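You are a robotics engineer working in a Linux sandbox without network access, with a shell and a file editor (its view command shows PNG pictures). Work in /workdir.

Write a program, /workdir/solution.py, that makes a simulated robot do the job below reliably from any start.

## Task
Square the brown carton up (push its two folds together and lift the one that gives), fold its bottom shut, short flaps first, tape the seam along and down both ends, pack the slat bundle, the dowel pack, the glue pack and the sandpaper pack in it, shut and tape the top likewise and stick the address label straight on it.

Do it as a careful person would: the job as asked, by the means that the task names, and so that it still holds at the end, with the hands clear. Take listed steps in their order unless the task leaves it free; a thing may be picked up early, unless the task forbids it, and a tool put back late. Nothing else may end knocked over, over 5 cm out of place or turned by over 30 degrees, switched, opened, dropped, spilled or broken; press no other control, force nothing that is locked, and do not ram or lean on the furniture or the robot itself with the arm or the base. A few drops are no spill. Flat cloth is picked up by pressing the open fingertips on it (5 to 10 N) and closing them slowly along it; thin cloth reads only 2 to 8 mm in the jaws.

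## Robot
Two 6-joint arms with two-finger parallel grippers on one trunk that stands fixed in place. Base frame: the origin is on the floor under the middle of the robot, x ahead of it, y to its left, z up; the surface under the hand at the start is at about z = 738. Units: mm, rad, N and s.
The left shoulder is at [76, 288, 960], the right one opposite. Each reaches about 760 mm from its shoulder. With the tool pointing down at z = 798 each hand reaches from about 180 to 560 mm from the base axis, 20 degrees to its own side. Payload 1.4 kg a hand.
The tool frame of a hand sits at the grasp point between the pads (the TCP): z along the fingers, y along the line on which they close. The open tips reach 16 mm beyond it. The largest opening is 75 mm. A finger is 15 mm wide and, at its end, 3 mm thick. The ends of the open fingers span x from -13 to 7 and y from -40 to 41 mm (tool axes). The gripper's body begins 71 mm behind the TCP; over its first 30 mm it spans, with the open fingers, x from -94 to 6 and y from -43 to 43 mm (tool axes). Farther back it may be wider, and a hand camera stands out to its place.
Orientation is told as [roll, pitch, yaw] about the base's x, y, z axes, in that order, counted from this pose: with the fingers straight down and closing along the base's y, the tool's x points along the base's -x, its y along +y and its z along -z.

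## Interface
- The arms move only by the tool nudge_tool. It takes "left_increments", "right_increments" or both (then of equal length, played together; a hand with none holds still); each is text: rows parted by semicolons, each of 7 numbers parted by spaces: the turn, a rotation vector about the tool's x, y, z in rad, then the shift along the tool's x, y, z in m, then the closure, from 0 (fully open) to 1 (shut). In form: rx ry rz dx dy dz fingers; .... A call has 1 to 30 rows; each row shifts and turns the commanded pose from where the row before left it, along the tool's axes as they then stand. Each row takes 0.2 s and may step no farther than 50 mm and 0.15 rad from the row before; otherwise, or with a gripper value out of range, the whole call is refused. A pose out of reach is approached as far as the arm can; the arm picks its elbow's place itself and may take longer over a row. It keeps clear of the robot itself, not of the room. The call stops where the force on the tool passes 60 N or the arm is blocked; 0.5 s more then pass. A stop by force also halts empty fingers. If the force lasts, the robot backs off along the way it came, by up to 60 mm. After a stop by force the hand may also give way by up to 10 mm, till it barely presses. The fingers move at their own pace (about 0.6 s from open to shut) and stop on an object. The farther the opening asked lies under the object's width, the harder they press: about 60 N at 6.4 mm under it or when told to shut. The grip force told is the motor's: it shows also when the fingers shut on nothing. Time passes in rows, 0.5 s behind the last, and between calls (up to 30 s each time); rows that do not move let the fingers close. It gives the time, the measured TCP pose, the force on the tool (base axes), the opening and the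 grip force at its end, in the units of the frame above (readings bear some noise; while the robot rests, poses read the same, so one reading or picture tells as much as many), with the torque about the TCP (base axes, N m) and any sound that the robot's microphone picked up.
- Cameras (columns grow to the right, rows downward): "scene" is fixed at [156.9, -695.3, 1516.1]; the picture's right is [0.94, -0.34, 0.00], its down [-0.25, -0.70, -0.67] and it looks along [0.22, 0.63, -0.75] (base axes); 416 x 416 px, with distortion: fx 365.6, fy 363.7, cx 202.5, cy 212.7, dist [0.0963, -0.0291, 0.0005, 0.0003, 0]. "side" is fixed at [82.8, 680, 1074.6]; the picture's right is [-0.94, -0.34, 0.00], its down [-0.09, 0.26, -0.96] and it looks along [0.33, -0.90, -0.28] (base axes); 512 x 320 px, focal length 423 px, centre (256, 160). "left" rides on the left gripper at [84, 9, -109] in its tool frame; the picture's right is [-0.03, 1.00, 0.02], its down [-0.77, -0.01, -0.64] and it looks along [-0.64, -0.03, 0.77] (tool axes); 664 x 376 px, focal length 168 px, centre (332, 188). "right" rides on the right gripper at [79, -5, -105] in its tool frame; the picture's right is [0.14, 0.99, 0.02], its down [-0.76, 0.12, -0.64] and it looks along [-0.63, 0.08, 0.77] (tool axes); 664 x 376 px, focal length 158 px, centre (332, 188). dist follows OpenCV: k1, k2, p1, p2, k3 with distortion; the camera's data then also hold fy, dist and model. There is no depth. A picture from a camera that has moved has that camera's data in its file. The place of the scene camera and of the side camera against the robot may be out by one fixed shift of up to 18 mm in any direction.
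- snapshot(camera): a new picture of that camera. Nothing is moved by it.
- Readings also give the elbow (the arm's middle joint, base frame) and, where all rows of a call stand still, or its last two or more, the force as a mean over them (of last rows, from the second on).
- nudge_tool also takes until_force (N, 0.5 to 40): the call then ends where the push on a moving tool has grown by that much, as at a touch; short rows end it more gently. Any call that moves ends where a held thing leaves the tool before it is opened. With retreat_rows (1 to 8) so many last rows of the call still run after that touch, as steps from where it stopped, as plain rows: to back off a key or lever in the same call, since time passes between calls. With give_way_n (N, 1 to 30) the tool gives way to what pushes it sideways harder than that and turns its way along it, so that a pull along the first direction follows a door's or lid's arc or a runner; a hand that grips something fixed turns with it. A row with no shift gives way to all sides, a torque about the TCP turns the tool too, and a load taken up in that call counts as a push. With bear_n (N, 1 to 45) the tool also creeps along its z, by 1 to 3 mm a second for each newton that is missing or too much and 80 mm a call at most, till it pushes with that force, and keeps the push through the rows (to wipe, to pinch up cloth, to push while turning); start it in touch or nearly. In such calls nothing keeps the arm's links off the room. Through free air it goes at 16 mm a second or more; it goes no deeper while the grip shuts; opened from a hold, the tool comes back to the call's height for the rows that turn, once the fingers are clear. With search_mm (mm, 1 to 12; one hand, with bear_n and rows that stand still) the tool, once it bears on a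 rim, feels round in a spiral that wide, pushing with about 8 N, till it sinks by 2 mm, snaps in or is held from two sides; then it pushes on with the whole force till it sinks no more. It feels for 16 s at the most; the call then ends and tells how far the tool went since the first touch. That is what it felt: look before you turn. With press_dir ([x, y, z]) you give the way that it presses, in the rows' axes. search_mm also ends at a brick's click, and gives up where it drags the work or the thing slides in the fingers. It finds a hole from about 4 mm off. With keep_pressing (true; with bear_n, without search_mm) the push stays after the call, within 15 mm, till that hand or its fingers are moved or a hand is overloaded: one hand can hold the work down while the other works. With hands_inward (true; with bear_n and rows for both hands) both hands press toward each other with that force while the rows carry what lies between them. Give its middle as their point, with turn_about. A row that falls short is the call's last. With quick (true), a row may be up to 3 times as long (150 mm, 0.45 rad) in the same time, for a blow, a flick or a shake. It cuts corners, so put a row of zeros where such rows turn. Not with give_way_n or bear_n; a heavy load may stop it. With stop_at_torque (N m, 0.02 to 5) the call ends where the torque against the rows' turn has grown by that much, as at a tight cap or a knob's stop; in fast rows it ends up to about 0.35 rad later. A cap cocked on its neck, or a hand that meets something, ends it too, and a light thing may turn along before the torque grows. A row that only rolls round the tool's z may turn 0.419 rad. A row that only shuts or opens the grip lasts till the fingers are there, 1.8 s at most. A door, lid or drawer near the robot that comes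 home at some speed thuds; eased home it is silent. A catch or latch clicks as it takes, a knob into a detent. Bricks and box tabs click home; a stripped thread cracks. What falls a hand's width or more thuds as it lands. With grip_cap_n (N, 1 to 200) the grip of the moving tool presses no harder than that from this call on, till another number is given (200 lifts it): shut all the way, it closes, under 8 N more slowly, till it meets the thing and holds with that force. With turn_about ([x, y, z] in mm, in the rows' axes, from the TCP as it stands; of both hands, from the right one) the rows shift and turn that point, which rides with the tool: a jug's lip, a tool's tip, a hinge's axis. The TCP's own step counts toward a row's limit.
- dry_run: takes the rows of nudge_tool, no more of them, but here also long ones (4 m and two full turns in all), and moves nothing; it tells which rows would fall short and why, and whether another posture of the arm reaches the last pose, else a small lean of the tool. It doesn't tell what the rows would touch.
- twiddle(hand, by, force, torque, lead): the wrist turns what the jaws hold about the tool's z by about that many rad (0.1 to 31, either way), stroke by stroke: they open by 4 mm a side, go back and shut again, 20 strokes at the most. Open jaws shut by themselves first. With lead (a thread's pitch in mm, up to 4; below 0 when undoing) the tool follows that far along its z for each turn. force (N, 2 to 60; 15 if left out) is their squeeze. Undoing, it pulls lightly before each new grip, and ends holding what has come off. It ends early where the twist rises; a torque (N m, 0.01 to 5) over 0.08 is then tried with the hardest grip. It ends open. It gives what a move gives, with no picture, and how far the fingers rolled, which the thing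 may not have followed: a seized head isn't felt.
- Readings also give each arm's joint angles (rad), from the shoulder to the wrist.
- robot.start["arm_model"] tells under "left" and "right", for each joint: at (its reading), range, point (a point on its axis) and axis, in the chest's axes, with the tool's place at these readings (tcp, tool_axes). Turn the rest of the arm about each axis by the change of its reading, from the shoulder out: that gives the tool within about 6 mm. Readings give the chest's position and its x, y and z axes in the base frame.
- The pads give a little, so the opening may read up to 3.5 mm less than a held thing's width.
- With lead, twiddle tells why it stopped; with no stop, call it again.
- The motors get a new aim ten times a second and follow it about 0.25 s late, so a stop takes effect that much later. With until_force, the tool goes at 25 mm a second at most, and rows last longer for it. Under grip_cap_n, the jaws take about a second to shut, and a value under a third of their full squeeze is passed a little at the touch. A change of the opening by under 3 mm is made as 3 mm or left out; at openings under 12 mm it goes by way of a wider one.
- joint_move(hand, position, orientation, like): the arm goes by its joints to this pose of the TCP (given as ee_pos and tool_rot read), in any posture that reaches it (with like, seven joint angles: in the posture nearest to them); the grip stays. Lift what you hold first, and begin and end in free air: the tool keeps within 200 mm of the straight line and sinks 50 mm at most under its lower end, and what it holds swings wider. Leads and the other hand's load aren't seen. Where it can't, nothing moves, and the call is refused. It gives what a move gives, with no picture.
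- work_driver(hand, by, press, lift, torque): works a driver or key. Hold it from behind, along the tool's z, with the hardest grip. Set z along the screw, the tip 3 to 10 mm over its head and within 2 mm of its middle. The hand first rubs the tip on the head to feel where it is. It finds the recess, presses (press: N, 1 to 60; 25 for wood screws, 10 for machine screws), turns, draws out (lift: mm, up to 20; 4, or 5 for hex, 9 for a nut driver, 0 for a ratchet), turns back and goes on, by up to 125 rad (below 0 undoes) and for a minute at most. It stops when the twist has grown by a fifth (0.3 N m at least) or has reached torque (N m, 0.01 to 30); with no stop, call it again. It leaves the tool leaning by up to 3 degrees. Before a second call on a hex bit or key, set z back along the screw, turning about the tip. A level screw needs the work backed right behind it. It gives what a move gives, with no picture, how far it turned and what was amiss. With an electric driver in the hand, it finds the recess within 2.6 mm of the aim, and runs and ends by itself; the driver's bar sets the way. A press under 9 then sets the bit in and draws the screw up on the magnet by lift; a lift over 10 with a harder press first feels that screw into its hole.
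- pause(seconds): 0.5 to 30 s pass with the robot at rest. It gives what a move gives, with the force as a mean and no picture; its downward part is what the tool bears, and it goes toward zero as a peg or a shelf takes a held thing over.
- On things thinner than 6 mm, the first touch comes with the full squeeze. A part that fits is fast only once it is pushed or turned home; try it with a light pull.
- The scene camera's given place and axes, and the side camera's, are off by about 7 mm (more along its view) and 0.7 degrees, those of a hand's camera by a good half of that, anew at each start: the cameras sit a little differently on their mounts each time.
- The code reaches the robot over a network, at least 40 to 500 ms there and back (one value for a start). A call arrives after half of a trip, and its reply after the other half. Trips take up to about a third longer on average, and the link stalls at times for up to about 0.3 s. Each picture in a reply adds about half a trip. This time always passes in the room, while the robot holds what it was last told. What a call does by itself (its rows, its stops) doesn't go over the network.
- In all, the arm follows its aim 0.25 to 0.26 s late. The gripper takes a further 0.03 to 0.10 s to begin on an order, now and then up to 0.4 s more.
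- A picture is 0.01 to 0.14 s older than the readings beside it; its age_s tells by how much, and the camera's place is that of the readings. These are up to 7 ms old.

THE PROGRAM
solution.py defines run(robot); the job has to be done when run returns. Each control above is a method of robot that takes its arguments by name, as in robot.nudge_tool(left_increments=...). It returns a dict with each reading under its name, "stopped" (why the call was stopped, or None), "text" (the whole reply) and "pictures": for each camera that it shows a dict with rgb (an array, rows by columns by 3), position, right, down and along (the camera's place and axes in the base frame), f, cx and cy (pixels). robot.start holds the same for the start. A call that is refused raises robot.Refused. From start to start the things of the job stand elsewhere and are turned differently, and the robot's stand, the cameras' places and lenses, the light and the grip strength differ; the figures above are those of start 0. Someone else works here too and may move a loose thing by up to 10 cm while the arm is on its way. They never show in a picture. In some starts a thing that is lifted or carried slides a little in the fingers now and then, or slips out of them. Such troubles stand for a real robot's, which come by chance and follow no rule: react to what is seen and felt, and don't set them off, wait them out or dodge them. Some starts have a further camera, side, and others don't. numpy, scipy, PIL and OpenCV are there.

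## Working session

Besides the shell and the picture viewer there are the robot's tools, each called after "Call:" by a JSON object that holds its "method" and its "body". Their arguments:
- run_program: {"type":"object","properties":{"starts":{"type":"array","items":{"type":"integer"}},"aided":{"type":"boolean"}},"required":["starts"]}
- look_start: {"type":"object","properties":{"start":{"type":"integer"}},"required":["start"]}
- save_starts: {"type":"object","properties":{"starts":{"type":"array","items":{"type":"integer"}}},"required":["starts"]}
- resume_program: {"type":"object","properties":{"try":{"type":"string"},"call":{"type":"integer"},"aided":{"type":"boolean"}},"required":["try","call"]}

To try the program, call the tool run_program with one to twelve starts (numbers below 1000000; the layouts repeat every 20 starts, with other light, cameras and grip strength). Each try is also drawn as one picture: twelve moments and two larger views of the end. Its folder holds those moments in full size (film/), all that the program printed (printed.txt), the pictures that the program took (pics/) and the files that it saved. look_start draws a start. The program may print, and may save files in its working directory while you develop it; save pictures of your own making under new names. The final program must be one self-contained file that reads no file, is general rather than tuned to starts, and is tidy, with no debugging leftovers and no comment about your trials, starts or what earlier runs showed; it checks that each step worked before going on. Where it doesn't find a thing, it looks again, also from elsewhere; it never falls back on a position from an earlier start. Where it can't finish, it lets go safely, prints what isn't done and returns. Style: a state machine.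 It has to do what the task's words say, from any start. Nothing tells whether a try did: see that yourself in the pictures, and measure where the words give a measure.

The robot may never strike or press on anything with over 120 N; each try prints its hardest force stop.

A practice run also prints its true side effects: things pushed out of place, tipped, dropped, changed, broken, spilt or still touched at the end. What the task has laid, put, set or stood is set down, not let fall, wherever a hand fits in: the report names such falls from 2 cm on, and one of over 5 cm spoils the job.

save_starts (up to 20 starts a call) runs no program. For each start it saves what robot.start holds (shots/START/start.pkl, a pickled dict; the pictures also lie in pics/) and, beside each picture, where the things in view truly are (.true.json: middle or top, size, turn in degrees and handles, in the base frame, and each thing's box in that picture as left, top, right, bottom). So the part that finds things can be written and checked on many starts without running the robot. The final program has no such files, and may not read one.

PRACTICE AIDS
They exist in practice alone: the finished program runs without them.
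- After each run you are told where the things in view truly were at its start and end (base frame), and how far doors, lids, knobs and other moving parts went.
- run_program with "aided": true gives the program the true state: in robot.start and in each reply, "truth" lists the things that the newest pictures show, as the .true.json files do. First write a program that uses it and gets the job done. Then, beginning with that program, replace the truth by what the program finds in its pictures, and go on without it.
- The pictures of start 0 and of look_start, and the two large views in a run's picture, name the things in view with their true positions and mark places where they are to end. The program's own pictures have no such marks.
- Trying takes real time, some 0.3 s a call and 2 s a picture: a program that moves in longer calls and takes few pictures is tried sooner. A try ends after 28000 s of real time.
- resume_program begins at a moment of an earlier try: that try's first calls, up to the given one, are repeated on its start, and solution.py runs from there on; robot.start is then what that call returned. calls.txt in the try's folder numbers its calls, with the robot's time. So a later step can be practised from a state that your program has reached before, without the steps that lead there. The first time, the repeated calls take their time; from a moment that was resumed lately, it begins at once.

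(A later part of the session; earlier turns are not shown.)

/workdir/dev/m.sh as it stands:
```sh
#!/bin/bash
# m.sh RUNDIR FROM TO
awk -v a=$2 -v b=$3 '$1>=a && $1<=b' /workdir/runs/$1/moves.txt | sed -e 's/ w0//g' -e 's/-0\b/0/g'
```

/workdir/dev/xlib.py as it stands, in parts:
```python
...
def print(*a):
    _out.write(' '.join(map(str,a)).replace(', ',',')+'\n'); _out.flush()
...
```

```bash
cd /workdir/dev; cat arms.py; grep -n "def feel_table" -A16 bench.py; grep -n "def touching" -A10 bench.py
```

```text
# ---------------------------------------------------------------- moving the arms
TIP = vec(-3, 0, 16)                    # the end of the shut fingers, in tool axes
CAMERA = frame((82, 0, -107), aim((-0.64, 0, 0.77), EY))
WIDEST = 75.0


class Trouble(Exception):
    """A step didn't work."""


class Moved(Trouble):
    """A thing isn't where it was when the step was planned."""


class Arms:
    """Both arms. Poses are true ones: the errors of the motors' readings are taken out here."""

    def __init__(self, robot):
        self.robot, self.reading = robot, robot.start
        self.errors = {h: 0 * ERROR_SPREAD for h in HANDS}
        self.opening = {h: WIDEST for h in HANDS}
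        self.carried = {h: NO_BALLS for h in HANDS}
        self.weight = {h: (0.0, TIP) for h in HANDS}
        self.command = {h: self.read_pose(h) for h in HANDS}
        self.aimed = {h: self.pose(h) for h in HANDS}
        self.rests = {h: math.inf for h in HANDS}

    def read_pose(self, hand):
        return frame(self.reading[hand + "_ee_pos"], Rotation.from_euler("xyz", self.reading[hand + "_tool_rot"]).as_matrix() @ DOWN)

    def read_joints(self, hand):
        return np.delete(self.reading[hand + "_joint angles"], 2)

    def joints(self, hand):
        q = self.read_joints(hand)
        strain = np.clip(q - joints_for(hand, self.command[hand])[0], -0.5, 0.5)
        return q + sag(q) + self.errors[hand][:6] + JOINT_FLEX * JOINT_STIFFNESS * strain

    def pose(self, hand):
        return shifted(tool_pose(hand, self.joints(hand)), self.errors[hand][12:])

    def tip(self, hand):
        return apply(self.pose(hand), TIP)

    def width(self, hand):
        return self.reading[hand + "_gripper_width"]

    def force(self, hand):
        return vec(*self.reading[hand + "_force"])

    def balls(self, hand):
        return arm_balls(hand, self.joints(hand), self.width(hand), self.carried[hand]) + (*self.errors[hand][12:], 0)

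    def motor_pose(self, hand, T):
        """What the motors are told so that the loaded arm comes to a true pose."""
        q = joints_for(hand, shifted(T, -self.errors[hand][12:]))[0]
        weight, centre = self.weight[hand]
        if weight:
            q = q + jacobian(hand, q, centre)[2] * weight * (1 / JOINT_STIFFNESS + JOINT_FLEX)
        return tool_pose(hand, within_limits(hand, q - sag(q) - self.errors[hand][:6]))

    def move(self, paths, step=30.0, rows=1):
        """Moves the hands together through their poses, by at most step mm in a row."""
        paths = {h: np.reshape(path, (-1, 4, 4)) for h, path in paths.items()}
        tracks = {h: [self.command[h]] for h in paths}
        for i in range(max(map(len, paths.values()))):
            legs = {h: (tracks[h][-1], self.motor_pose(h, path[min(i, len(path) - 1)])) for h, path in paths.items()}
            changes = [inverse(A) @ B for A, B in legs.values()]
            n = math.ceil(max([rows] + [np.linalg.norm(D[:3, 3]) / step for D in changes]
                              + [np.linalg.norm(to_rotvec(D[:3, :3])) / 0.13 for D in changes]))
            for h, (A, B) in legs.items():
                tracks[h] += [blend(A, B, (k + 1) / n) for k in range(n)]
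        self.aimed.update({h: path[-1] for h, path in paths.items()})
        for first in range(0, len(tracks[h]) - 1, 30):
            self.play({h: track[first:first + 31] for h, track in tracks.items()})

    def play(self, tracks, **settings):
        rows = {}
        for h, track in tracks.items():
            changes = [inverse(A) @ B for A, B in zip(track, track[1:])]
            rows[h + "_increments"] = ";".join(" ".join(f"{v:.7f}" for v in (
                *to_rotvec(D[:3, :3]), *D[:3, 3] / 1000, 1 - self.opening[h] / WIDEST)) for D in changes)
        try:
            self.reading = self.robot.nudge_tool(**rows, **settings)
        except self.robot.Refused as refusal:
            raise Trouble(f"the move is refused: {refusal}") from refusal
        moving = any(track[0] is not track[-1] for track in tracks.values())
        stopped, short_row = self.reading["stopped"], moving and re.search(r"out of reach.*?(\d+)", self.reading["text"])
        for h, track in tracks.items():
            self.command[h] = track[:int(short_row[1]) + 1][-1] if short_row else self.read_pose(h) if stopped else track[-1]
        if stopped or short_row:
            for h in tracks:
                self.aimed[h], self.rests[h] = self.pose(h), 1
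            raise Trouble(f"the move ended early: {stopped or 'out of reach'}")

    def grip(self, hand, opening, force=200):
        if opening != self.opening[hand]:
            self.opening[hand] = opening
            self.play({hand: [self.command[hand]] * 3}, grip_cap_n=force)

    def wait(self, seconds):
        self.reading = self.robot.pause(seconds=seconds)

    def route(self, hand, goal, boxes, alone=False):
        """Poses that lead to a goal, clear of the boxes and of the other arm; None if there is no way."""
        other = self.balls(OTHER[hand])

        def gap(q):
            balls = arm_balls(hand, q, self.width(hand), self.carried[hand])
            return np.min([gap_to_self(hand, balls), gap_between(balls, other) + (1000 if alone else -10), gap_to_boxes(balls, boxes)], 0)

        ends = joints_for(hand, self.aimed[hand])[0], joints_for(hand, goal)[0]
        path = find_path(*ends, gap, 35.0) or find_path(*ends, gap, 20.0)
        if path is None:
            return None
        way = np.r_[0, np.cumsum(np.abs(np.diff(path, axis=0) * (1.4, 1.4, 1.2, 1, 1, 1)).max(1) + 1e-9)]
        shares = np.linspace(0, way[-1], int(way[-1] / 0.085) + 2)[1:]
        return [tool_pose(hand, q) for q in np.column_stack([np.interp(shares, way, angles) for angles in np.transpose(path)])]

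    def travel(self, hand, goal, boxes):
        """Goes through free air. After a move that ended early the command is in doubt, and the next places of rest tell it."""
        path = self.route(hand, goal, boxes)
        if not path:
            raise Trouble(f"the {hand} arm finds no free way")
        self.move({hand: path}, step=45)
        if self.rests[hand] < 15 and not self.weight[hand][0] and np.linalg.norm(self.force(hand)) < 4:
            self.rests[hand] += 0.7
            self.command[hand] = blend(self.command[hand], self.read_pose(hand), 1 / self.rests[hand])
            self.move({hand: goal})
        if np.linalg.norm(self.tip(hand) - apply(goal, TIP)) > 30:
            raise Trouble(f"the {hand} arm met something on its way")

    def look(self, hand):
        picture = self.robot.snapshot(camera=hand)["pictures"][hand]
        view = View(hand, picture, self.read_pose(hand), {h: self.joints(h) - self.errors[h][:6] for h in HANDS},
                    {h: self.width(h) for h in HANDS})
        return view.place(self.errors, self.carried)
289:    def feel_table(self, poses):
290-        """Lowers the fingertips to the table; poses gives each hand's pose at a height. Tells the heights at which they touch."""
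291-        heights = {h: -9.0 for h in HANDS}
292-        for _ in range(2):
293-            self.arms.move({h: poses(h, heights[h] - 2) for h in HANDS}, step=10, rows=2)
294-            heights = {h: self.arms.tip(h)[2] - self.floor for h in HANDS}
295-        if max(heights.values()) > 12:
296-            raise Trouble("the fingers have come down on something")
297-        return heights
298-
299-    def shove(self, start, goal, contacts, steepness, clamp, scene_at, check):
300-        """Pushes a thing along with fingertips. With a clamping force they go right down to the table."""
301-        options, stages = self.shove_options(start, goal, contacts, steepness)
302-        ways = self.plan(options, [scene_at(T) for T in stages], "push it along")
303-
304-        def pose(hand, T, gap, up=0.0, force=0.0):
305-            point, out = contacts[hand]
276:    def touching(hand, R, point, force=(0, 0, 0), tip=TIP):
277-        return leaning(hand, frame(point - R @ tip, R), force, tip)
278-
279-    @staticmethod
280-    def shove_options(start, goal, contacts, steepness):
281-        """For fingertips that push a thing along; a contact is a point of its side and the way out from there."""
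282-        stages = [(start, 22, 50), (start, 18, 0), (blend(start, goal, 0.5), 8, 0), (goal, 8, 0), (goal, 22, 50)]
283-        options = {}
284-        for h, (point, out) in contacts.items():
285-            turns = TURNS[(TURNS[:, 2, 2] < -steepness) & ((TURNS[:, :, 2] @ stages[2][0][:3, :3] @ out < 0.45) | (len(contacts) == 1))]
286-            options[h] = Options(tips_at([apply(T, point + gap * out + up * EZ) for T, gap, up in stages], turns), liking=-10 * turns[:, 2, 2])
```

```bash
cd /workdir/dev; ./m.sh 073_start103 102 108 | cut -c1-150; ./m.sh 073_start103 119 125 | cut -c1-150; ./m.sh 073_start103 136 142 | cut -c1-150; ./m.sh 073_start103 153 160 | cut -c1-150; sed -n 22,49p ../runs/073_start103/out.txt | cut -c1-200
```

```text
102 l [348 310 1] e[0 3 12] F[-1 2 6] | r [347 -144 2] e[0 1 13] F[-2 -3 4]
103 l [348 310 2] e[0 3 2] F[1 2 1] | r [347 -145 1] e[0 1 2] F[1 -1 1]
104 l [350 287 1] e[2 9 1] F[0 6 2] | r [349 -122 9] e[2 -6 0] F[0 -3 0]
105 l [350 287 1] e[1 9 1] F[2 4 3] | r [345 -112 16] e[-2 -1 -2] F[0 0 0]
106 l [350 287 1] e[1 9 1] F[1 4 3] | r [342 -92 81] e[-2 -2 -4] F[0 0 0]
107 r [347 -162 14] e[0 2 4] F[-1 1 1]
119 l [344 309 1] e[-2 0 12] F[-1 0 2] | r [346 -143 2] e[-2 1 13] F[-1 -2 5]
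120 l [344 308 1] e[-2 0 2] F[1 2 2] | r [346 -144 1] e[-2 0 1] F[0 -1 1]
121 l [350 291 2] e[3 11 2] F[0 6 3] | r [351 -120 11] e[3 -5 0] F[-1 -2 0]
122 l [350 290 2] e[3 11 2] F[0 6 4] | r [350 -110 20] e[1 -2 0] F[0 1 1]
123 l [350 290 2] e[3 11 2] F[0 5 4] | r [345 -89 85] e[-1 -1 -2] F[0 0 0]
124 l [350 290 2] e[3 10 2] F[-1 5 4] | r [349 -162 13] e[1 1 3] F[1 0 0]
136 l [343 309 1] e[-1 1 12] F[-3 2 4] | r [347 -143 2] e[-2 0 13] F[-2 -2 5]
137 l [342 309 1] e[-2 1 2] F[1 0 1] | r [347 -143 2] e[-1 1 2] F[1 1 1]
138 l [348 288 2] e[4 9 3] F[0 6 1] | r [351 -121 8] e[3 -6 0] F[0 -2 0]
139 l [348 288 1] e[3 9 2] F[0 5 3] | r [351 -112 17] e[2 -3 0] F[-1 0 0]
140 l [348 288 1] e[3 9 2] F[0 5 3] | r [346 -90 81] e[0 -2 -3] F[0 -1 0]
141 l [348 288 1] e[3 9 2] F[0 5 3] | r [348 -161 13] e[-1 2 3] F[0 1 0]
153 l [343 310 1] e[0 2 12] F[-2 2 4] | r [348 -145 2] e[-1 -1 13] F[-2 -3 3]
154 l [342 310 2] e[-1 2 2] F[1 0 0] | r [346 -142 2] e[-2 2 2] F[0 0 0]
155 l [347 287 1] e[3 8 2] F[0 6 1] | r [351 -122 10] e[2 -7 1] F[0 -2 0]
156 l [348 289 1] e[5 10 2] F[0 5 2] | r [349 -123 7] e[0 -8 0] F[2 -5 1]
157 l [348 289 1] e[5 10 2] F[0 6 3] | r [347 -124 6] e[0 -12 -9] F[0 -4 -1]
158 l [348 289 1] e[5 10 2] F[0 6 3] | r [348 -123 27] e[2 -17 -15] F[0 -5 -1]
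159 l [348 291 1] e[4 12 2] F[0 8 4] | r [348 -120 30] e[4 -25 -20] F[-1 -8 -1]
160 l [347 295 1] e[4 17 1] F[0 10 6] | r [348 -112 38] e[7 -27 -21] F[-1 -9 0]
== clear_space call 83 t 211 cpu 61
   83 plan move the sandpaper pack 38 l az-31 tilt32 cam[-5 7 -5]
   86 see sandp 1 True (639 225 y129) d2 err [-1 2 0] fit 0.72/0.79
   95 see sandp 1 True (543 481 y120) d4 err [-3 3 1] fit 0.75/0.79
== clear_space call 95 t 238 cpu 61
== square call 95 t 238 cpu 61
   101 glance C(348 81 y-90 p90 s88|-1 -1 -2 0) q0.70
TROUBLE 107 square the right fingers have slipped off the fold 38 open_folds>raise_to>let_down
     peek 108 axis 90 C(349 83 y-90 p90 s88|-0 -1 0 0)  [350 287 1] [347 -162 14]
== recover call 108 t 270 cpu 62
   114 inspect C(344 82 y-90 p90 s88|-0 -1 -3 -0) q0.71
== square call 114 t 279 cpu 63
   118 glance C(347 82 y-90 p90 s88|-1 -1 -2 -0) q0.70
TROUBLE 124 square the right fingers have slipped off the fold 38 open_folds>raise_to>let_down
     peek 125 axis 90 C(348 84 y-90 p90 s88|-0 -1 0 0)  [350 290 2] [349 -162 13]
== recover call 125 t 300 cpu 63
   131 inspect C(343 82 y-90 p90 s88|-0 -1 -3 -1) q0.71
== square call 131 t 309 cpu 64
   135 glance C(346 82 y-89 p90 s88|-1 -1 -2 -0) q0.70
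TROUBLE 141 square the right fingers have slipped off the fold 38 open_folds>raise_to>let_down
     peek 142 axis 90 C(347 83 y-90 p90 s88|0 -1 0 -0)  [348 288 1] [348 -161 13]
== recover call 142 t 330 cpu 64
   148 inspect C(344 81 y-89 p90 s88|-0 -1 -2 -1) q0.69
== square call 148 t 339 cpu 65
   152 glance C(346 82 y-89 p90 s88|-1 -1 -2 -1) q0.70
   179 inspect C(339 110 y-88 p90 s38|0 -1 -2 -1) q0.59
   184 glance C(340 108 y-90 p90 s39|2 -1 -3 -0) q0.61
   194 inspect C(338 155 y-91 p90 s2|1 -0 1 -1) q0.64
```

```bash
cd /workdir/dev; cat > sq2.py <<'E'
import glob,re,sys,numpy as np,collections
res=collections.defaultdict(list)
for d in sorted(glob.glob('/workdir/runs/[01]*')):
    if d[14:17]<sys.argv[1] or not glob.glob(d+'/moves.txt'): continue
    O=open(d+'/out.txt').read().split('\n'); st=[(l.split()[1],int(l.split()[3])) for l in O if l.startswith('==')]+[('',9999)]
    M=[(int(l.split()[0]),l) for l in open(d+'/moves.txt')]
    for (n,a),(_,b) in zip(st,st[1:]):
        if n!='square': continue
        R=[]
        for c,l in M:
            v=[np.array(x.split(),float) for x in re.findall(r'\[([^]]*)\]',l)]
            if a<c<=min(b,a+24) and len(v)==6: R.append(v)
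        feel=[v for v in R if 440<np.linalg.norm(v[0]-v[3])<465 and v[0][2]<12 and v[3][2]<12]
        if not feel: continue
        R=[v for v in R if np.linalg.norm(v[0]-v[3])<425 and v[0][2]<14]
        app=[v for v in R if abs(v[4][2])<=3.5 and v[3][2]<13 and np.linalg.norm(v[0]-v[3])>402]
        if not app: continue
        tr=[l for l in O if 'TROUBLE %d '%b in l or 'TROUBLE %d '%(b-1) in l]
        why=' '.join(tr[0].split()[4:8]) if tr else 'ok'
        res[(app[-1][3][2]-feel[-1][3][2])].append((why,d[14:].replace('_start','/'),app[-1][3][2]))
for k in sorted(res):
    c=collections.Counter(w for w,_,_ in res[k]); print(k,dict(c),[(d,int(z)) for w,d,z in res[k] if w!='ok'])
E
python3 sq2.py 060; cat /tmp/fk_all.txt
```

```text
0.0 {'right fingers have slipped': 2} [('064/44', 2), ('064/49', 0)]
1.0 {'ok': 1, 'right fingers have slipped': 1} [('064/49', 1)]
2.0 {'right fingers have slipped': 3} [('064/47', 2), ('064/56', 1), ('064/59', 2)]
4.0 {'ok': 5} []
5.0 {'left fingers have slipped': 1, 'ok': 11} [('060/40', 7)]
6.0 {'ok': 20, 'right fingers have slipped': 1} [('073/103', 8)]
7.0 {'ok': 6, 'right fingers have slipped': 2} [('071/86', 10), ('073/113', 9)]
8.0 {'right fingers have slipped': 3} [('073/103', 9), ('073/108', 9), ('073/108', 9)]
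10.0 {'right fingers have slipped': 1} [('073/103', 11)]
```

```bash
cd /workdir/dev; sed -n 440,642p job.py
```

```text
        angle, force, slid = steps[hand][0], 2.0, np.zeros(3)
        for _ in range(9):
            goal = min(angle + 17, deepest)
            before, steps = steps, {hand: (goal, 62, 0, force), backer: (*BACKING[1][:3], 0.5 + 0.8 * force * max(math.cos(rad(goal)), 0))}
            arms.move({h: shifted(np.array(poses(h, before[h], steps[h], 3)), slid * (h == hand)) for h in HANDS}, step=12)
            slid = hinge[:3, 0] * np.clip((arms.tip(backer) - self.flap_point(sides[backer], BACKING[1])) @ hinge[:3, 0], -25, 0)
            out, _, up = apply(inverse(hinge), arms.tip(hand) - slid)
            angle = math.degrees(math.atan2(-out, up)) + 4
            LOG("     push %.0f F%.1f -> %.0f r%.0f slid %.0f" % (goal, force, angle, math.hypot(out, up), np.linalg.norm(slid)))
            force = np.clip(force + 0.8 + (goal - angle) / 7, 1, 12)
            if angle > deepest - 6:
                break
        arms.wait(5)
        arms.move({h: poses(h, steps[h], strokes[h][4], 9) + poses(h, *strokes[h][4:], 2) for h in HANDS}, step=12)
        self.carton = self.carton.folded([sides[hand]], rad(strokes[hand][-1][0]))

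    def overfold(self, deepest):
        """Pushes both short flaps far into the carton at once."""
        strokes = {h: stroke(self.carton.angle(END[h]), deepest, 44, 5) for h in HANDS}
        poses = self.approach_flaps(END, strokes)
        for legs, seconds in (((0, 1, 2), 6), ((3, 4), 0.5)):
            self.arms.move({h: [T for k in legs for T in poses(h, *strokes[h][k:k + 2], (3, 3, 13, 9, 2)[k])] for h in HANDS}, step=12)
            self.arms.wait(seconds)
        self.carton = self.carton.folded(SHORT, rad(0.6 * deepest))

    def crease(self, sides):
        """Bends one of these flaps over between the fingers, if there is room. The other hand keeps short flaps that stand up out of its way."""
        arms, carton = self.arms, self.carton
        holding = min(carton.flap0, carton.flap2) < rad(84) and tuple(sides) == LONG
        lying = frame((0, 0, 0), turn(EY, rad(47)) @ DOWN) @ placed(52, 0, 26)
        holds = np.array([placed(0, aside, -6) @ about(2, rad(heading + flip)) @ about(0, rad(roll)) @ lying for aside in (0, -25, 25)
                          for heading in (0, -12, 12) for flip in (0, 180) for roll in (0, -15, 15)])
        tries = []
        for last in (75, 60, 48, 40, 33):
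            for side, hand in itertools.product(sides, HANDS):
                angles = np.linspace(carton.angle(side), rad(last), 5)
                stages = [carton.folded(SHORT if side in LONG else [], SQUARE).folded([side], angle) for angle in np.r_[angles[0], angles, 0.55 * angles[-1]]]
                scenes = [self.around() + stage.boxes([side]) for stage in stages]
                options = {hand: Options(self.pinch_way(carton.hinge(side, np.r_[angles, 0.55 * angles[-1]]), FLAP_GRIPS[side][:, None])[:, [*range(6), 7]],
                                         [40] * 2 + [4] * 4 + [30], touching=0)}
                if holding:
                    hold_path = [shifted(top_of(carton) @ holds, up * EZ) for up in (0, 0, 0, 0, 130, 130, 130)]
                    options[OTHER[hand]] = Options(np.stack(hold_path, 1), liking=-np.abs(holds[:, 1, :3]) @ (6, 0, 6))
                    scenes = [self.around() + stage.boxes([side, *SHORT]) for stage in stages]
                tries.append((choose(options, scenes)[0], last, side, hand, options, scenes))
            if max(t[0] for t in tries) >= 14:
                break
        score, last, side, hand, options, scenes = max(tries, key=lambda t: t[0])
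        if score < ENOUGH:
            return False
        ways = self.plan(options, scenes, "crease a flap")
        grip, holder = FLAP_GRIPS[side][ways[hand]], OTHER[hand]

        def bend(first, last, force=5.0):
            flaps = self.carton.hinge(side, np.radians(np.linspace(first, last, 2 + int(abs(last - first) / 4))))
            arms.move({hand: [leaning(hand, flap @ grip, -force * EZ, torque=-0.04 * force * flap[:3, 1]) for flap in flaps]})

        if holding:
            arms.grip(holder, 0)
            self.go({holder: options[holder].poses[ways[holder], -1], hand: options[hand].poses[ways[hand], 0]})
        self.pinch(hand, lambda: self.pinch_way(self.carton.hinge(side, vec(self.carton.angle(side))), grip), 40)
        if holding:
            hold = top_of(self.carton) @ holds[ways[holder]]
            arms.move({holder: [shifted(hold, 60 * EZ), leaning(holder, hold, -4 * EZ, (-52, 0, -26))]}, step=12)
        bend(math.degrees(self.carton.angle(side)), last / 2)
        if holding:
            arms.move({holder: [hold, shifted(hold, 130 * EZ)]}, step=20)
        bend(last / 2, last)
        arms.wait(3)
        bend(last, 0.55 * last, 0)
        self.carton = self.carton.folded([side], rad(0.55 * last)).folded(SHORT if holding else [], rad(86))
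        self.visits[self.end_in_work(), side] += 1
        self.release(hand)
        return True

    # ------------------------------------------------------------ taping
    def ready_gun(self):
        """Turns the gun on the table till the hand can take it the way round that taping needs."""
        if apart(self.carton.place(), self.places["work"]) >= 45:
            return self.stand_up
        gun = self.things["tape gun"]
        self.examine(gun)
        if side_of(gun.pose):
            self.right_gun()
        elif self.ease_of(TAPING_GRIP, gun.pose[None])[0] < 12:
            spots = self.gun_spots(0, 10)
            self.shift_gun(spots[self.ease_of(TAPING_GRIP, spots) >= 24])
        else:
            return self.tape
        return self.ready_gun

    def ease_of(self, grip, poses):
        """How well the gun can be taken with a grip and lifted, at each of these poses."""
        return rate("right", Options(shifted(poses[:, None] @ grip, vec(0, 110)[:, None] * EZ), 40), [self.scene(self.things["tape gun"])] * 2)

    def gun_spots(self, side, degrees, margin=25):
        """Free places for the gun to rest on this side, turned in steps of so many degrees."""
        gun = self.things["tape gun"]
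        x, y, yaw = np.transpose(list(itertools.product(range(200, 561, 40), range(-620, -199, 40), np.radians(range(-180, 180, degrees)))))
        spots = placed(x, y, self.floor + gun.half[2], yaw + yaw_of(gun.pose)) @ SIDES[side]
        return spots[self.is_free(gun, spots, self.work_zones(), margin)]

    def shift_gun(self, goals):
        """Moves the gun close over the table to the nearest of these goals that it can get to, or else toward them."""
        gun = self.things["tape gun"]
        if not len(goals):
            raise Trouble("there is no room to turn the tape gun")
        side = side_of(gun.pose)
        grips, liking = gun_grips(side, (0, -18, 18))
        scenes = [self.scene(gun) + gun_core(gun)] * 2 + [self.scene(gun)] * 2
        nearest = min(goals, key=lambda goal: apart(gun.pose, goal))
        for goals, wanted in ((goals, gun.pose), (self.gun_spots(side, 30), nearest)):
            ways = np.array([[blend(gun.pose, goal, s) for s in np.linspace(0, 1, 9)] for goal in goals])
            clear = self.is_free(gun, ways[:, 1:-1], margin=8).all(1)
            cost = np.array([apart(wanted, goal) / 25 for goal in goals]) * (1 if wanted is gun.pose else 8) + 15 * ~clear
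            options = self.carry_options(gun, grips, liking - cost[:, None], goals, 55)["right"]
            if rate("right", options, scenes).max() >= ENOUGH:
                break
        goal, grip = divmod(self.plan({"right": options}, scenes, "move the tape gun")["right"], len(grips))
        rise = 15 if clear[goal] else 100
        self.pick(gun, "right", grips[grip], rise)
        way = shifted(ways[goal] @ self.held["right"][1], rise * EZ)
        if joints_for("right", way)[1].min() > 0.03:
            self.arms.move({"right": way}, step=15)
        else:
            self.go({"right": above("right", goals[goal] @ self.held["right"][1], 55)})
        self.put_down("right", goals[goal], min(rise, 55))

    def right_gun(self):
        """Gives the fallen gun a quarter turn toward its plate: it is set down so far tilted that it sinks the rest of the way."""
        arms, gun = self.arms, self.things["tape gun"]
        side = side_of(gun.pose)
        after, share = (3, 0.85) if side == 2 else (0, 0.6)
        (grips, liking), spots = gun_grips(side, [0]), self.gun_spots(after, 20, 35)
        goals = spots @ inverse(SIDES[after]) @ frame(23 * EZ, blend(SIDES[side], SIDES[after], share)[:3, :3])
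        first, last = np.tile(gun.pose @ grips, (len(goals), 1, 1)), (goals[:, None] @ grips).reshape(-1, 4, 4)
        options = Options(np.stack([above("right", first, 90), first, shifted(last, 70 * EZ), last, drawn_back(last)], 1), self.jaws_for(gun),
                          liking=np.add.outer([-apart(gun.pose, goal) / 60 for goal in goals], liking).ravel())
        scenes = [self.scene(gun) + gun_core(gun)] * 2 + [self.scene(gun)] * 3
        if not len(goals) or rate("right", options, scenes).max() < ENOUGH:
            spots = self.gun_spots(side, 20)
            self.shift_gun(spots[self.ease_of(grips[liking.argmax()], spots) >= 24])
            return
        goal, grip = divmod(self.plan({"right": options}, scenes, "turn the tape gun over")["right"], len(grips))
        self.pick(gun, "right", grips[grip], 90)
        last = goals[goal] @ self.held["right"][1]
        self.go({"right": shifted(last, 70 * EZ)})
        arms.move({"right": shifted(last, 10 * EZ)}, step=15)
        PEEK(self, "scene", "right")
        self.put_down("right", goals[goal], 10)
        arms.move({"right": drawn_back(last, 70)}, step=10)
        PEEK(self, "scene", "right")
        gun.pose = spots[goal]

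    def tape(self):
        """Runs a strip up the right end and along the seam to past its middle, while the left hand holds the flaps down."""
        arms, gun = self.arms, self.things["tape gun"]
        shut = lambda: self.carton.folded(range(4), SQUARE)
        way = self.plan(taping_options(self.carton), [self.around(gun) + shut().boxes()] * 5, "tape the seam")["left"]
        holding = lambda: taping_options(self.carton)["left"].poses[way, 0]
        self.pick(gun, "right", TAPING_GRIP, 110)
        grip = self.held["right"][1]
        arms.grip("left", WIDEST)
        self.go({"right": gun_poses(self.carton, [(180, -20, 45)], grip)[0], "left": shifted(holding(), 80 * EZ)})
        self.glance()
        hold, spring = holding(), 0 if self.carton.is_shut() else 6
        arms.move({"left": [shifted(hold, 65 * EZ)] + [leaning("left", hold, -force * EZ, TIP) for force in (spring, 14)]}, step=12)
        if abs(arms.tip("left")[2] - top_of(self.carton)[2, 3]) > 20:
            raise Trouble("the fingers don't hold the flaps down")
        self.carton = shut()
        self.glance()
        top, roller, trim = top_of(self.carton), (inverse(grip) @ ROLLER)[:3, 3], np.zeros(3)
        for row in UP_THE_WALL + ALONG_THE_TOP:
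            pose, push = shifted(gun_poses(self.carton, [row], grip)[0], top[:3, :3] @ trim), top[:3, :3] @ (row[3], 0, row[4])
            arms.move({"right": leaning("right", pose, push, roller), "left": leaning("left", hold, push * (-0.8, -0.8, 0) - 14 * EZ, TIP)}, step=10)
            miss = apply(inverse(top) @ arms.pose("right"), roller) - (row[0], 0, row[1])
            trim = np.clip((miss[0] if row[3] and row[1] < -20 else trim[0], trim[1] - 0.6 * miss[1], miss[2] if row[4] else trim[2]),
                           (-9, -20, -9), (6, 20, 6))
            LOG("     roll", row[:2], apply(inverse(top) @ arms.pose("right"), roller), trim, apply(inverse(top), arms.tip("left")))
            if row[4] and miss[2] < -18:
                arms.move({"right": [shifted(arms.pose("right"), top[:3, :3] @ (12, 0, up)) for up in (0, 70)]}, step=10)
                break
        arms.move({"left": [hold, shifted(hold, 70 * EZ)]})
        self.go({"right": shifted(gun.pose @ grip, 110 * EZ)})
        self.put_down("right", gun.pose)
        return self.check_tape

    def check_tape(self):
        """Looks for tape from the middle of the seam to down the right end; it is redder than the card beside it."""
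        self.inspect()
        if not self.carton.is_shut():
            return self.fold_long
        top, eyes = top_of(self.carton), []
        way, aside = np.meshgrid((10, 30, 50, 70, 90, 110, 138, 158), (-10, -5, 0, 5, 10, -50, -42, 42, 50))
        seen = taped = np.zeros(way.shape[1], bool)
        while len(eyes) < 3 and not taped.all():
            self.take_view("right", apply(top, (100, 0, -15)), (230, 340), unlike=eyes, facing=top[:3, 0])
            view = self.arms.look("right")
            pixels = view.project(apply(top, np.stack([np.minimum(way, 124), aside, np.minimum(124 - way, 0)], -1)))
            redness, shown = view.colours(pixels) @ (1, 0, -1), view.shows(pixels).all(0)
            seen, taped = seen | shown, taped | shown & (np.median(redness[:5], 0) - np.median(redness[5:], 0) > 0.18)
            eyes.append(view.pose[:3, 3])
            LOG("   tape", 100 * (np.median(redness[:5], 0) - np.median(redness[5:], 0)), "unseen", (~shown).sum(), apply(inverse(top), eyes[-1]), "BARE" * int((seen & ~taped).any()))
```

```bash
cd /workdir/dev; for s in 104 108; do grep -n -B12 -A8 "TROUBLE.*slipped out" ../runs/073_start$s/out.txt | cut -c1-170; echo; done; grep -h -E "^ *[0-9]* *(pads|span)" ../runs/073_*/out.txt | paste - - | cut -c1-120
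```

```text
177-   444 inspect C(382 -6 y-73 p0 s1|90 90 90 90) q0.57
178-   tape [69 65 63 66 58 53 42 39] unseen 0 [239 -105 187] 
179-== tip_over call 446 t 973 cpu 106
180-   446 plan push it along 29 l az-36 tilt20 cam[-6 -8 0] r az36 tilt20 cam[-8 -6 -3]
181-   452 glance C(382 -4 y-72 p0 s2|90 90 90 90) q0.56
182-   459 inspect C(381 -8 y-88 p0 s3|90 90 90 90) q0.56
183-== tip_over call 459 t 1001 cpu 109
184-   459 plan turn the carton over 32 l az-82 tilt50 cam[-10 -1 0] r az98 tilt50 cam[-10 -1 -0]
185-   pads [10 -64 76] [-10 64 76]
186-   465 glance C(383 -9 y-88 p0 s2|90 90 90 90) q0.53
187-     peek 469 axis 90 C(332 16 y-74 p90 s-2|1 1 0 0) other [97] [327 76 277] [330 -96 275]
188-   span 247.797452304438 215.32344371381848
189:TROUBLE 469 tip_over the carton has slipped out 32 
190-     peek 470 axis 90 C(332 16 y-74 p90 s-2|1 1 0 0) other [97] [327 76 277] [330 -96 275]
191-== recover call 470 t 1022 cpu 110
192-   476 inspect C(332 17 y-74 p90 s-1|2 2 2 0) q0.61
193-== tip_over call 476 t 1032 cpu 111
194-== stand_up call 476 t 1032 cpu 111
195-   476 plan push it along 28 l az-103 tilt30 cam[-8 -4 4] r az103 tilt30 cam[-10 0 1]
196-   482 glance C(334 16 y-73 p90 s-1|2 1 1 0) q0.75
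197-   491 inspect C(380 -10 y-89 p90 s-1|2 -0 1 -3) q0.71

192-   tape [69 70 68 67 63 63 54 73] unseen 2 [254 -175 204] 
193-   tape [-12 -10 -4 17 38 53 67 59] unseen 2 [295 -47 130] 
194-== tip_over call 494 t 1080 cpu 112
195-   494 plan push it along 28 l az-36 tilt20 cam[-6 -8 0] r az36 tilt20 cam[-6 8 -0]
196-   500 glance C(376 -13 y-59 p0 s3|90 90 90 90) q0.45
197-   507 inspect C(383 -10 y-94 p0 s2|90 90 90 90) q0.59
198-== tip_over call 507 t 1108 cpu 115
199-   507 plan turn the carton over 31 l az-98 tilt50 cam[-10 -0 2] r az82 tilt50 cam[-10 -0 -2]
200-   pads [10 -64 76] [-10 64 76]
201-   513 glance C(383 -9 y-94 p0 s2|90 90 90 90) q0.59
202-     peek 517 axis 90 C(305 3 y-91 p90 s-2|1 1 0 0)  [342 76 274] [317 -89 276]
203-   span 251.2357216746205 210.1182707769425
204:TROUBLE 517 tip_over the carton has slipped out 31 
205-     peek 518 axis 90 C(305 3 y-91 p90 s-2|1 1 0 0)  [342 76 274] [317 -89 276]
206-== recover call 518 t 1131 cpu 116
207-   524 inspect C(305 4 y-92 p90 s-2|2 1 -0 0) q0.57
208-== tip_over call 524 t 1140 cpu 117
209-== stand_up call 524 t 1140 cpu 117
210-   524 plan push it along 28 l az-103 tilt30 cam[-9 -2 3] r az103 tilt30 cam[-8 4 4]
211-   530 glance C(306 3 y-91 p90 s-2|1 1 -1 0) q0.78
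212-   539 inspect C(386 -5 y-88 p90 s-2|1 -1 2 -0) q0.76

   pads [-15 -64 76] [25 67 70]	   span 249.16435857872995 250.12715848365065
   pads [10 -64 76] [-10 64 76]	   span 247.797452304438 215.32344371381848
   pads [13 -64 76] [-13 64 76]	   span 251.00347883258007 252.10964576368292
   pads [10 -64 76] [-10 64 76]	   span 251.2357216746205 210.1182707769425
   pads [-11 -64 76] [11 64 76]	   span 249.1167662028974 250.16943203127315
   pads [10 -64 76] [-10 64 76]	   span 249.3320157477036 248.84049052661624
   pads [15 -64 76] [13 64 76]	   span 249.8146222039739 251.05950794468743
   pads [-10 -64 76] [10 64 76]	   span 247.61406971734453 248.31641565875714
   pads [15 -64 76] [14 64 76]	   span 249.32511546930925 250.42690347756457
   pads [-13 -64 76] [13 64 76]	   span 249.10821669881702 249.91908527984833
```

```bash
cd /workdir/dev; ./m.sh 073_start104 466 470 | cut -c1-150;  ./m.sh 073_start108 514 518 | cut -c1-150; for s in 103 105 110 112 113 116; do c=$(grep -B1 " span" ../runs/073_start$s/out.txt | head -1 | awk '{print $2}'); grep -B1 " span" ../runs/073_start$s/out.txt | head -1; ./m.sh 073_start$s $((c-2)) $((c+1)) | cut -c1-150; done; grep -l "carton has slipped out" ../runs/0[67]*/out.txt; grep -l " span" ../runs/0[67]*/out.txt | wc -l; cat /tmp/fk_all.txt
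```

```text
466 l [316 92 182] e[0 2 4] F[0 0 0] w75 | r [320 -114 175] e[2 -3 -3] F[0 0 0] w75
467 l [316 89 181] e[3 16 -14] F[0 6 1] w75 | r [319 -112 177] e[4 -20 -17] F[0 -6 0] w75
468 l [327 76 277] e[0 3 -5] F[-2 0 -1] w75 | r [330 -96 275] e[2 -5 -7] F[0 0 0] w75
514 l [332 96 172] e[0 1 -4] F[1 1 1] w75 | r [304 -103 178] e[2 0 2] F[0 -2 0] w75
515 l [331 97 172] e[3 19 -21] F[2 9 0] w75 | r [304 -104 177] e[3 -18 -18] F[-1 -7 0] w75
516 l [342 76 274] e[1 1 -7] F[-1 0 -1] w75 | r [317 -89 276] e[4 -3 -5] F[0 0 -2] w75
     peek 532 axis 72 C(343 -19 y-78 p90 s-2|1 0 0 0) TILT 18  [305 73 255] [359 -119 261]
530 l [290 68 174] e[-7 17 -24] F[-3 8 0] w75 | r [348 -122 175] e[17 -20 -16] F[0 -8 0] w75
531 l [305 73 255] e[-2 17 -28] F[-2 7 -1] w75 | r [359 -119 261] e[14 -22 -19] F[1 -7 1] w75
533 l [357 91 178] e[0 22 -22] F[-2 7 0] w75 | r [411 -100 193] e[19 -21 -2] F[1 -8 2] w75
     peek 461 axis 68 C(321 30 y-88 p90 s-1|1 0 0 0) TILT 21  [312 136 259] [307 -67 260]
459 l [302 137 176] e[6 19 -19] F[-1 8 0] w75 | r [290 -66 178] e[-2 -17 -17] F[1 -9 3] w75
460 l [312 136 259] e[3 19 -23] F[-1 8 0] w75 | r [307 -67 260] e[3 -18 -21] F[-2 -8 -2] w75
462 l [366 131 194] e[6 17 -4] F[-1 8 4] w75 | r [361 -71 185] e[6 -24 -14] F[0 -10 1] w75
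     peek 509 axis 75 C(334 -13 y-95 p90 s-2|1 1 -0 0) TILT 15  [333 89 258] [330 -112 264]
507 l [318 90 177] e[0 19 -18] F[0 6 0] w75 | r [319 -111 180] e[5 -18 -15] F[0 -8 0] w75
508 l [333 89 258] e[2 19 -24] F[1 7 -2] w75 | r [330 -112 264] e[3 -18 -18] F[-3 -7 -1] w75
510 l [386 88 180] e[5 23 -18] F[0 8 0] w75 | r [382 -112 190] e[4 -20 -9] F[-1 -8 1] w75
     peek 490 axis 77 C(332 -14 y-90 p90 s-2|1 1 0 0) TILT 13  [344 90 257] [323 -109 258]
488 l [336 92 175] e[6 17 -18] F[1 9 -1] w75 | r [308 -107 175] e[5 -19 -19] F[1 -8 1] w75
489 l [344 90 257] e[1 16 -24] F[-1 6 -1] w75 | r [323 -109 258] e[8 -21 -24] F[-1 -7 -1] w75
491 l [400 85 186] e[6 18 -11] F[-2 6 0] w75 | r [375 -113 177] e[9 -24 -21] F[0 -7 -1] w75
     peek 478 axis 67 C(328 24 y-90 p90 s-2|1 0 -0 0) TILT 22  [327 127 261] [326 -75 260]
476 l [312 128 179] e[6 15 -15] F[1 7 1] w75 | r [313 -74 180] e[8 -20 -15] F[0 -7 0] w75
477 l [327 127 261] e[7 15 -20] F[0 9 -1] w75 | r [326 -75 260] e[8 -21 -23] F[-1 -9 -1] w75
479 l [377 125 190] e[6 17 -8] F[0 7 2] w75 | r [382 -77 190] e[13 -24 -9] F[0 -8 1] w75
     peek 453 axis 80 C(325 -5 y-96 p90 s-2|1 1 -0 0) TILT 10  [332 91 265] [325 -109 258]
451 l [318 92 178] e[3 18 -17] F[1 6 0] w75 | r [314 -108 175] e[5 -17 -19] F[2 -6 0] w75
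452 l [332 91 265] e[4 19 -16] F[0 6 -1] w75 | r [325 -109 258] e[3 -17 -24] F[-1 -7 -1] w75
454 l [385 89 185] e[6 23 -13] F[0 8 -1] w75 | r [378 -110 189] e[5 -18 -10] F[-2 -8 3] w75
../runs/064_start42/out.txt
../runs/064_start48/out.txt
../runs/064_start56/out.txt
../runs/073_start104/out.txt
../runs/073_start108/out.txt
33
1 == withdraw call 643 t 0 cpu 42 lim 2 DONE
7 == withdraw call 670 t 0 cpu 41 lim 3 DONE
crease a flap 160/17; push it along 229/13; fold the flaps 180/9; pack the slat bundle 99/32; tape the seam 80/13; take the label 20/41; move the slat bundle 100/30; press the label 20/17; pack the glue pack 99/30; move the glue pack 95/31; turn the carton over 20/32; move the carton 197/16; move the dowel pack 94/17; move the sandpaper pack 85/35; pack the dowel pack 98/20; pack the sandpaper pack 99/33; move the tape gun 30/29; 
real	7m39.797s
user	13m41.673s
sys	0m33.899s
```

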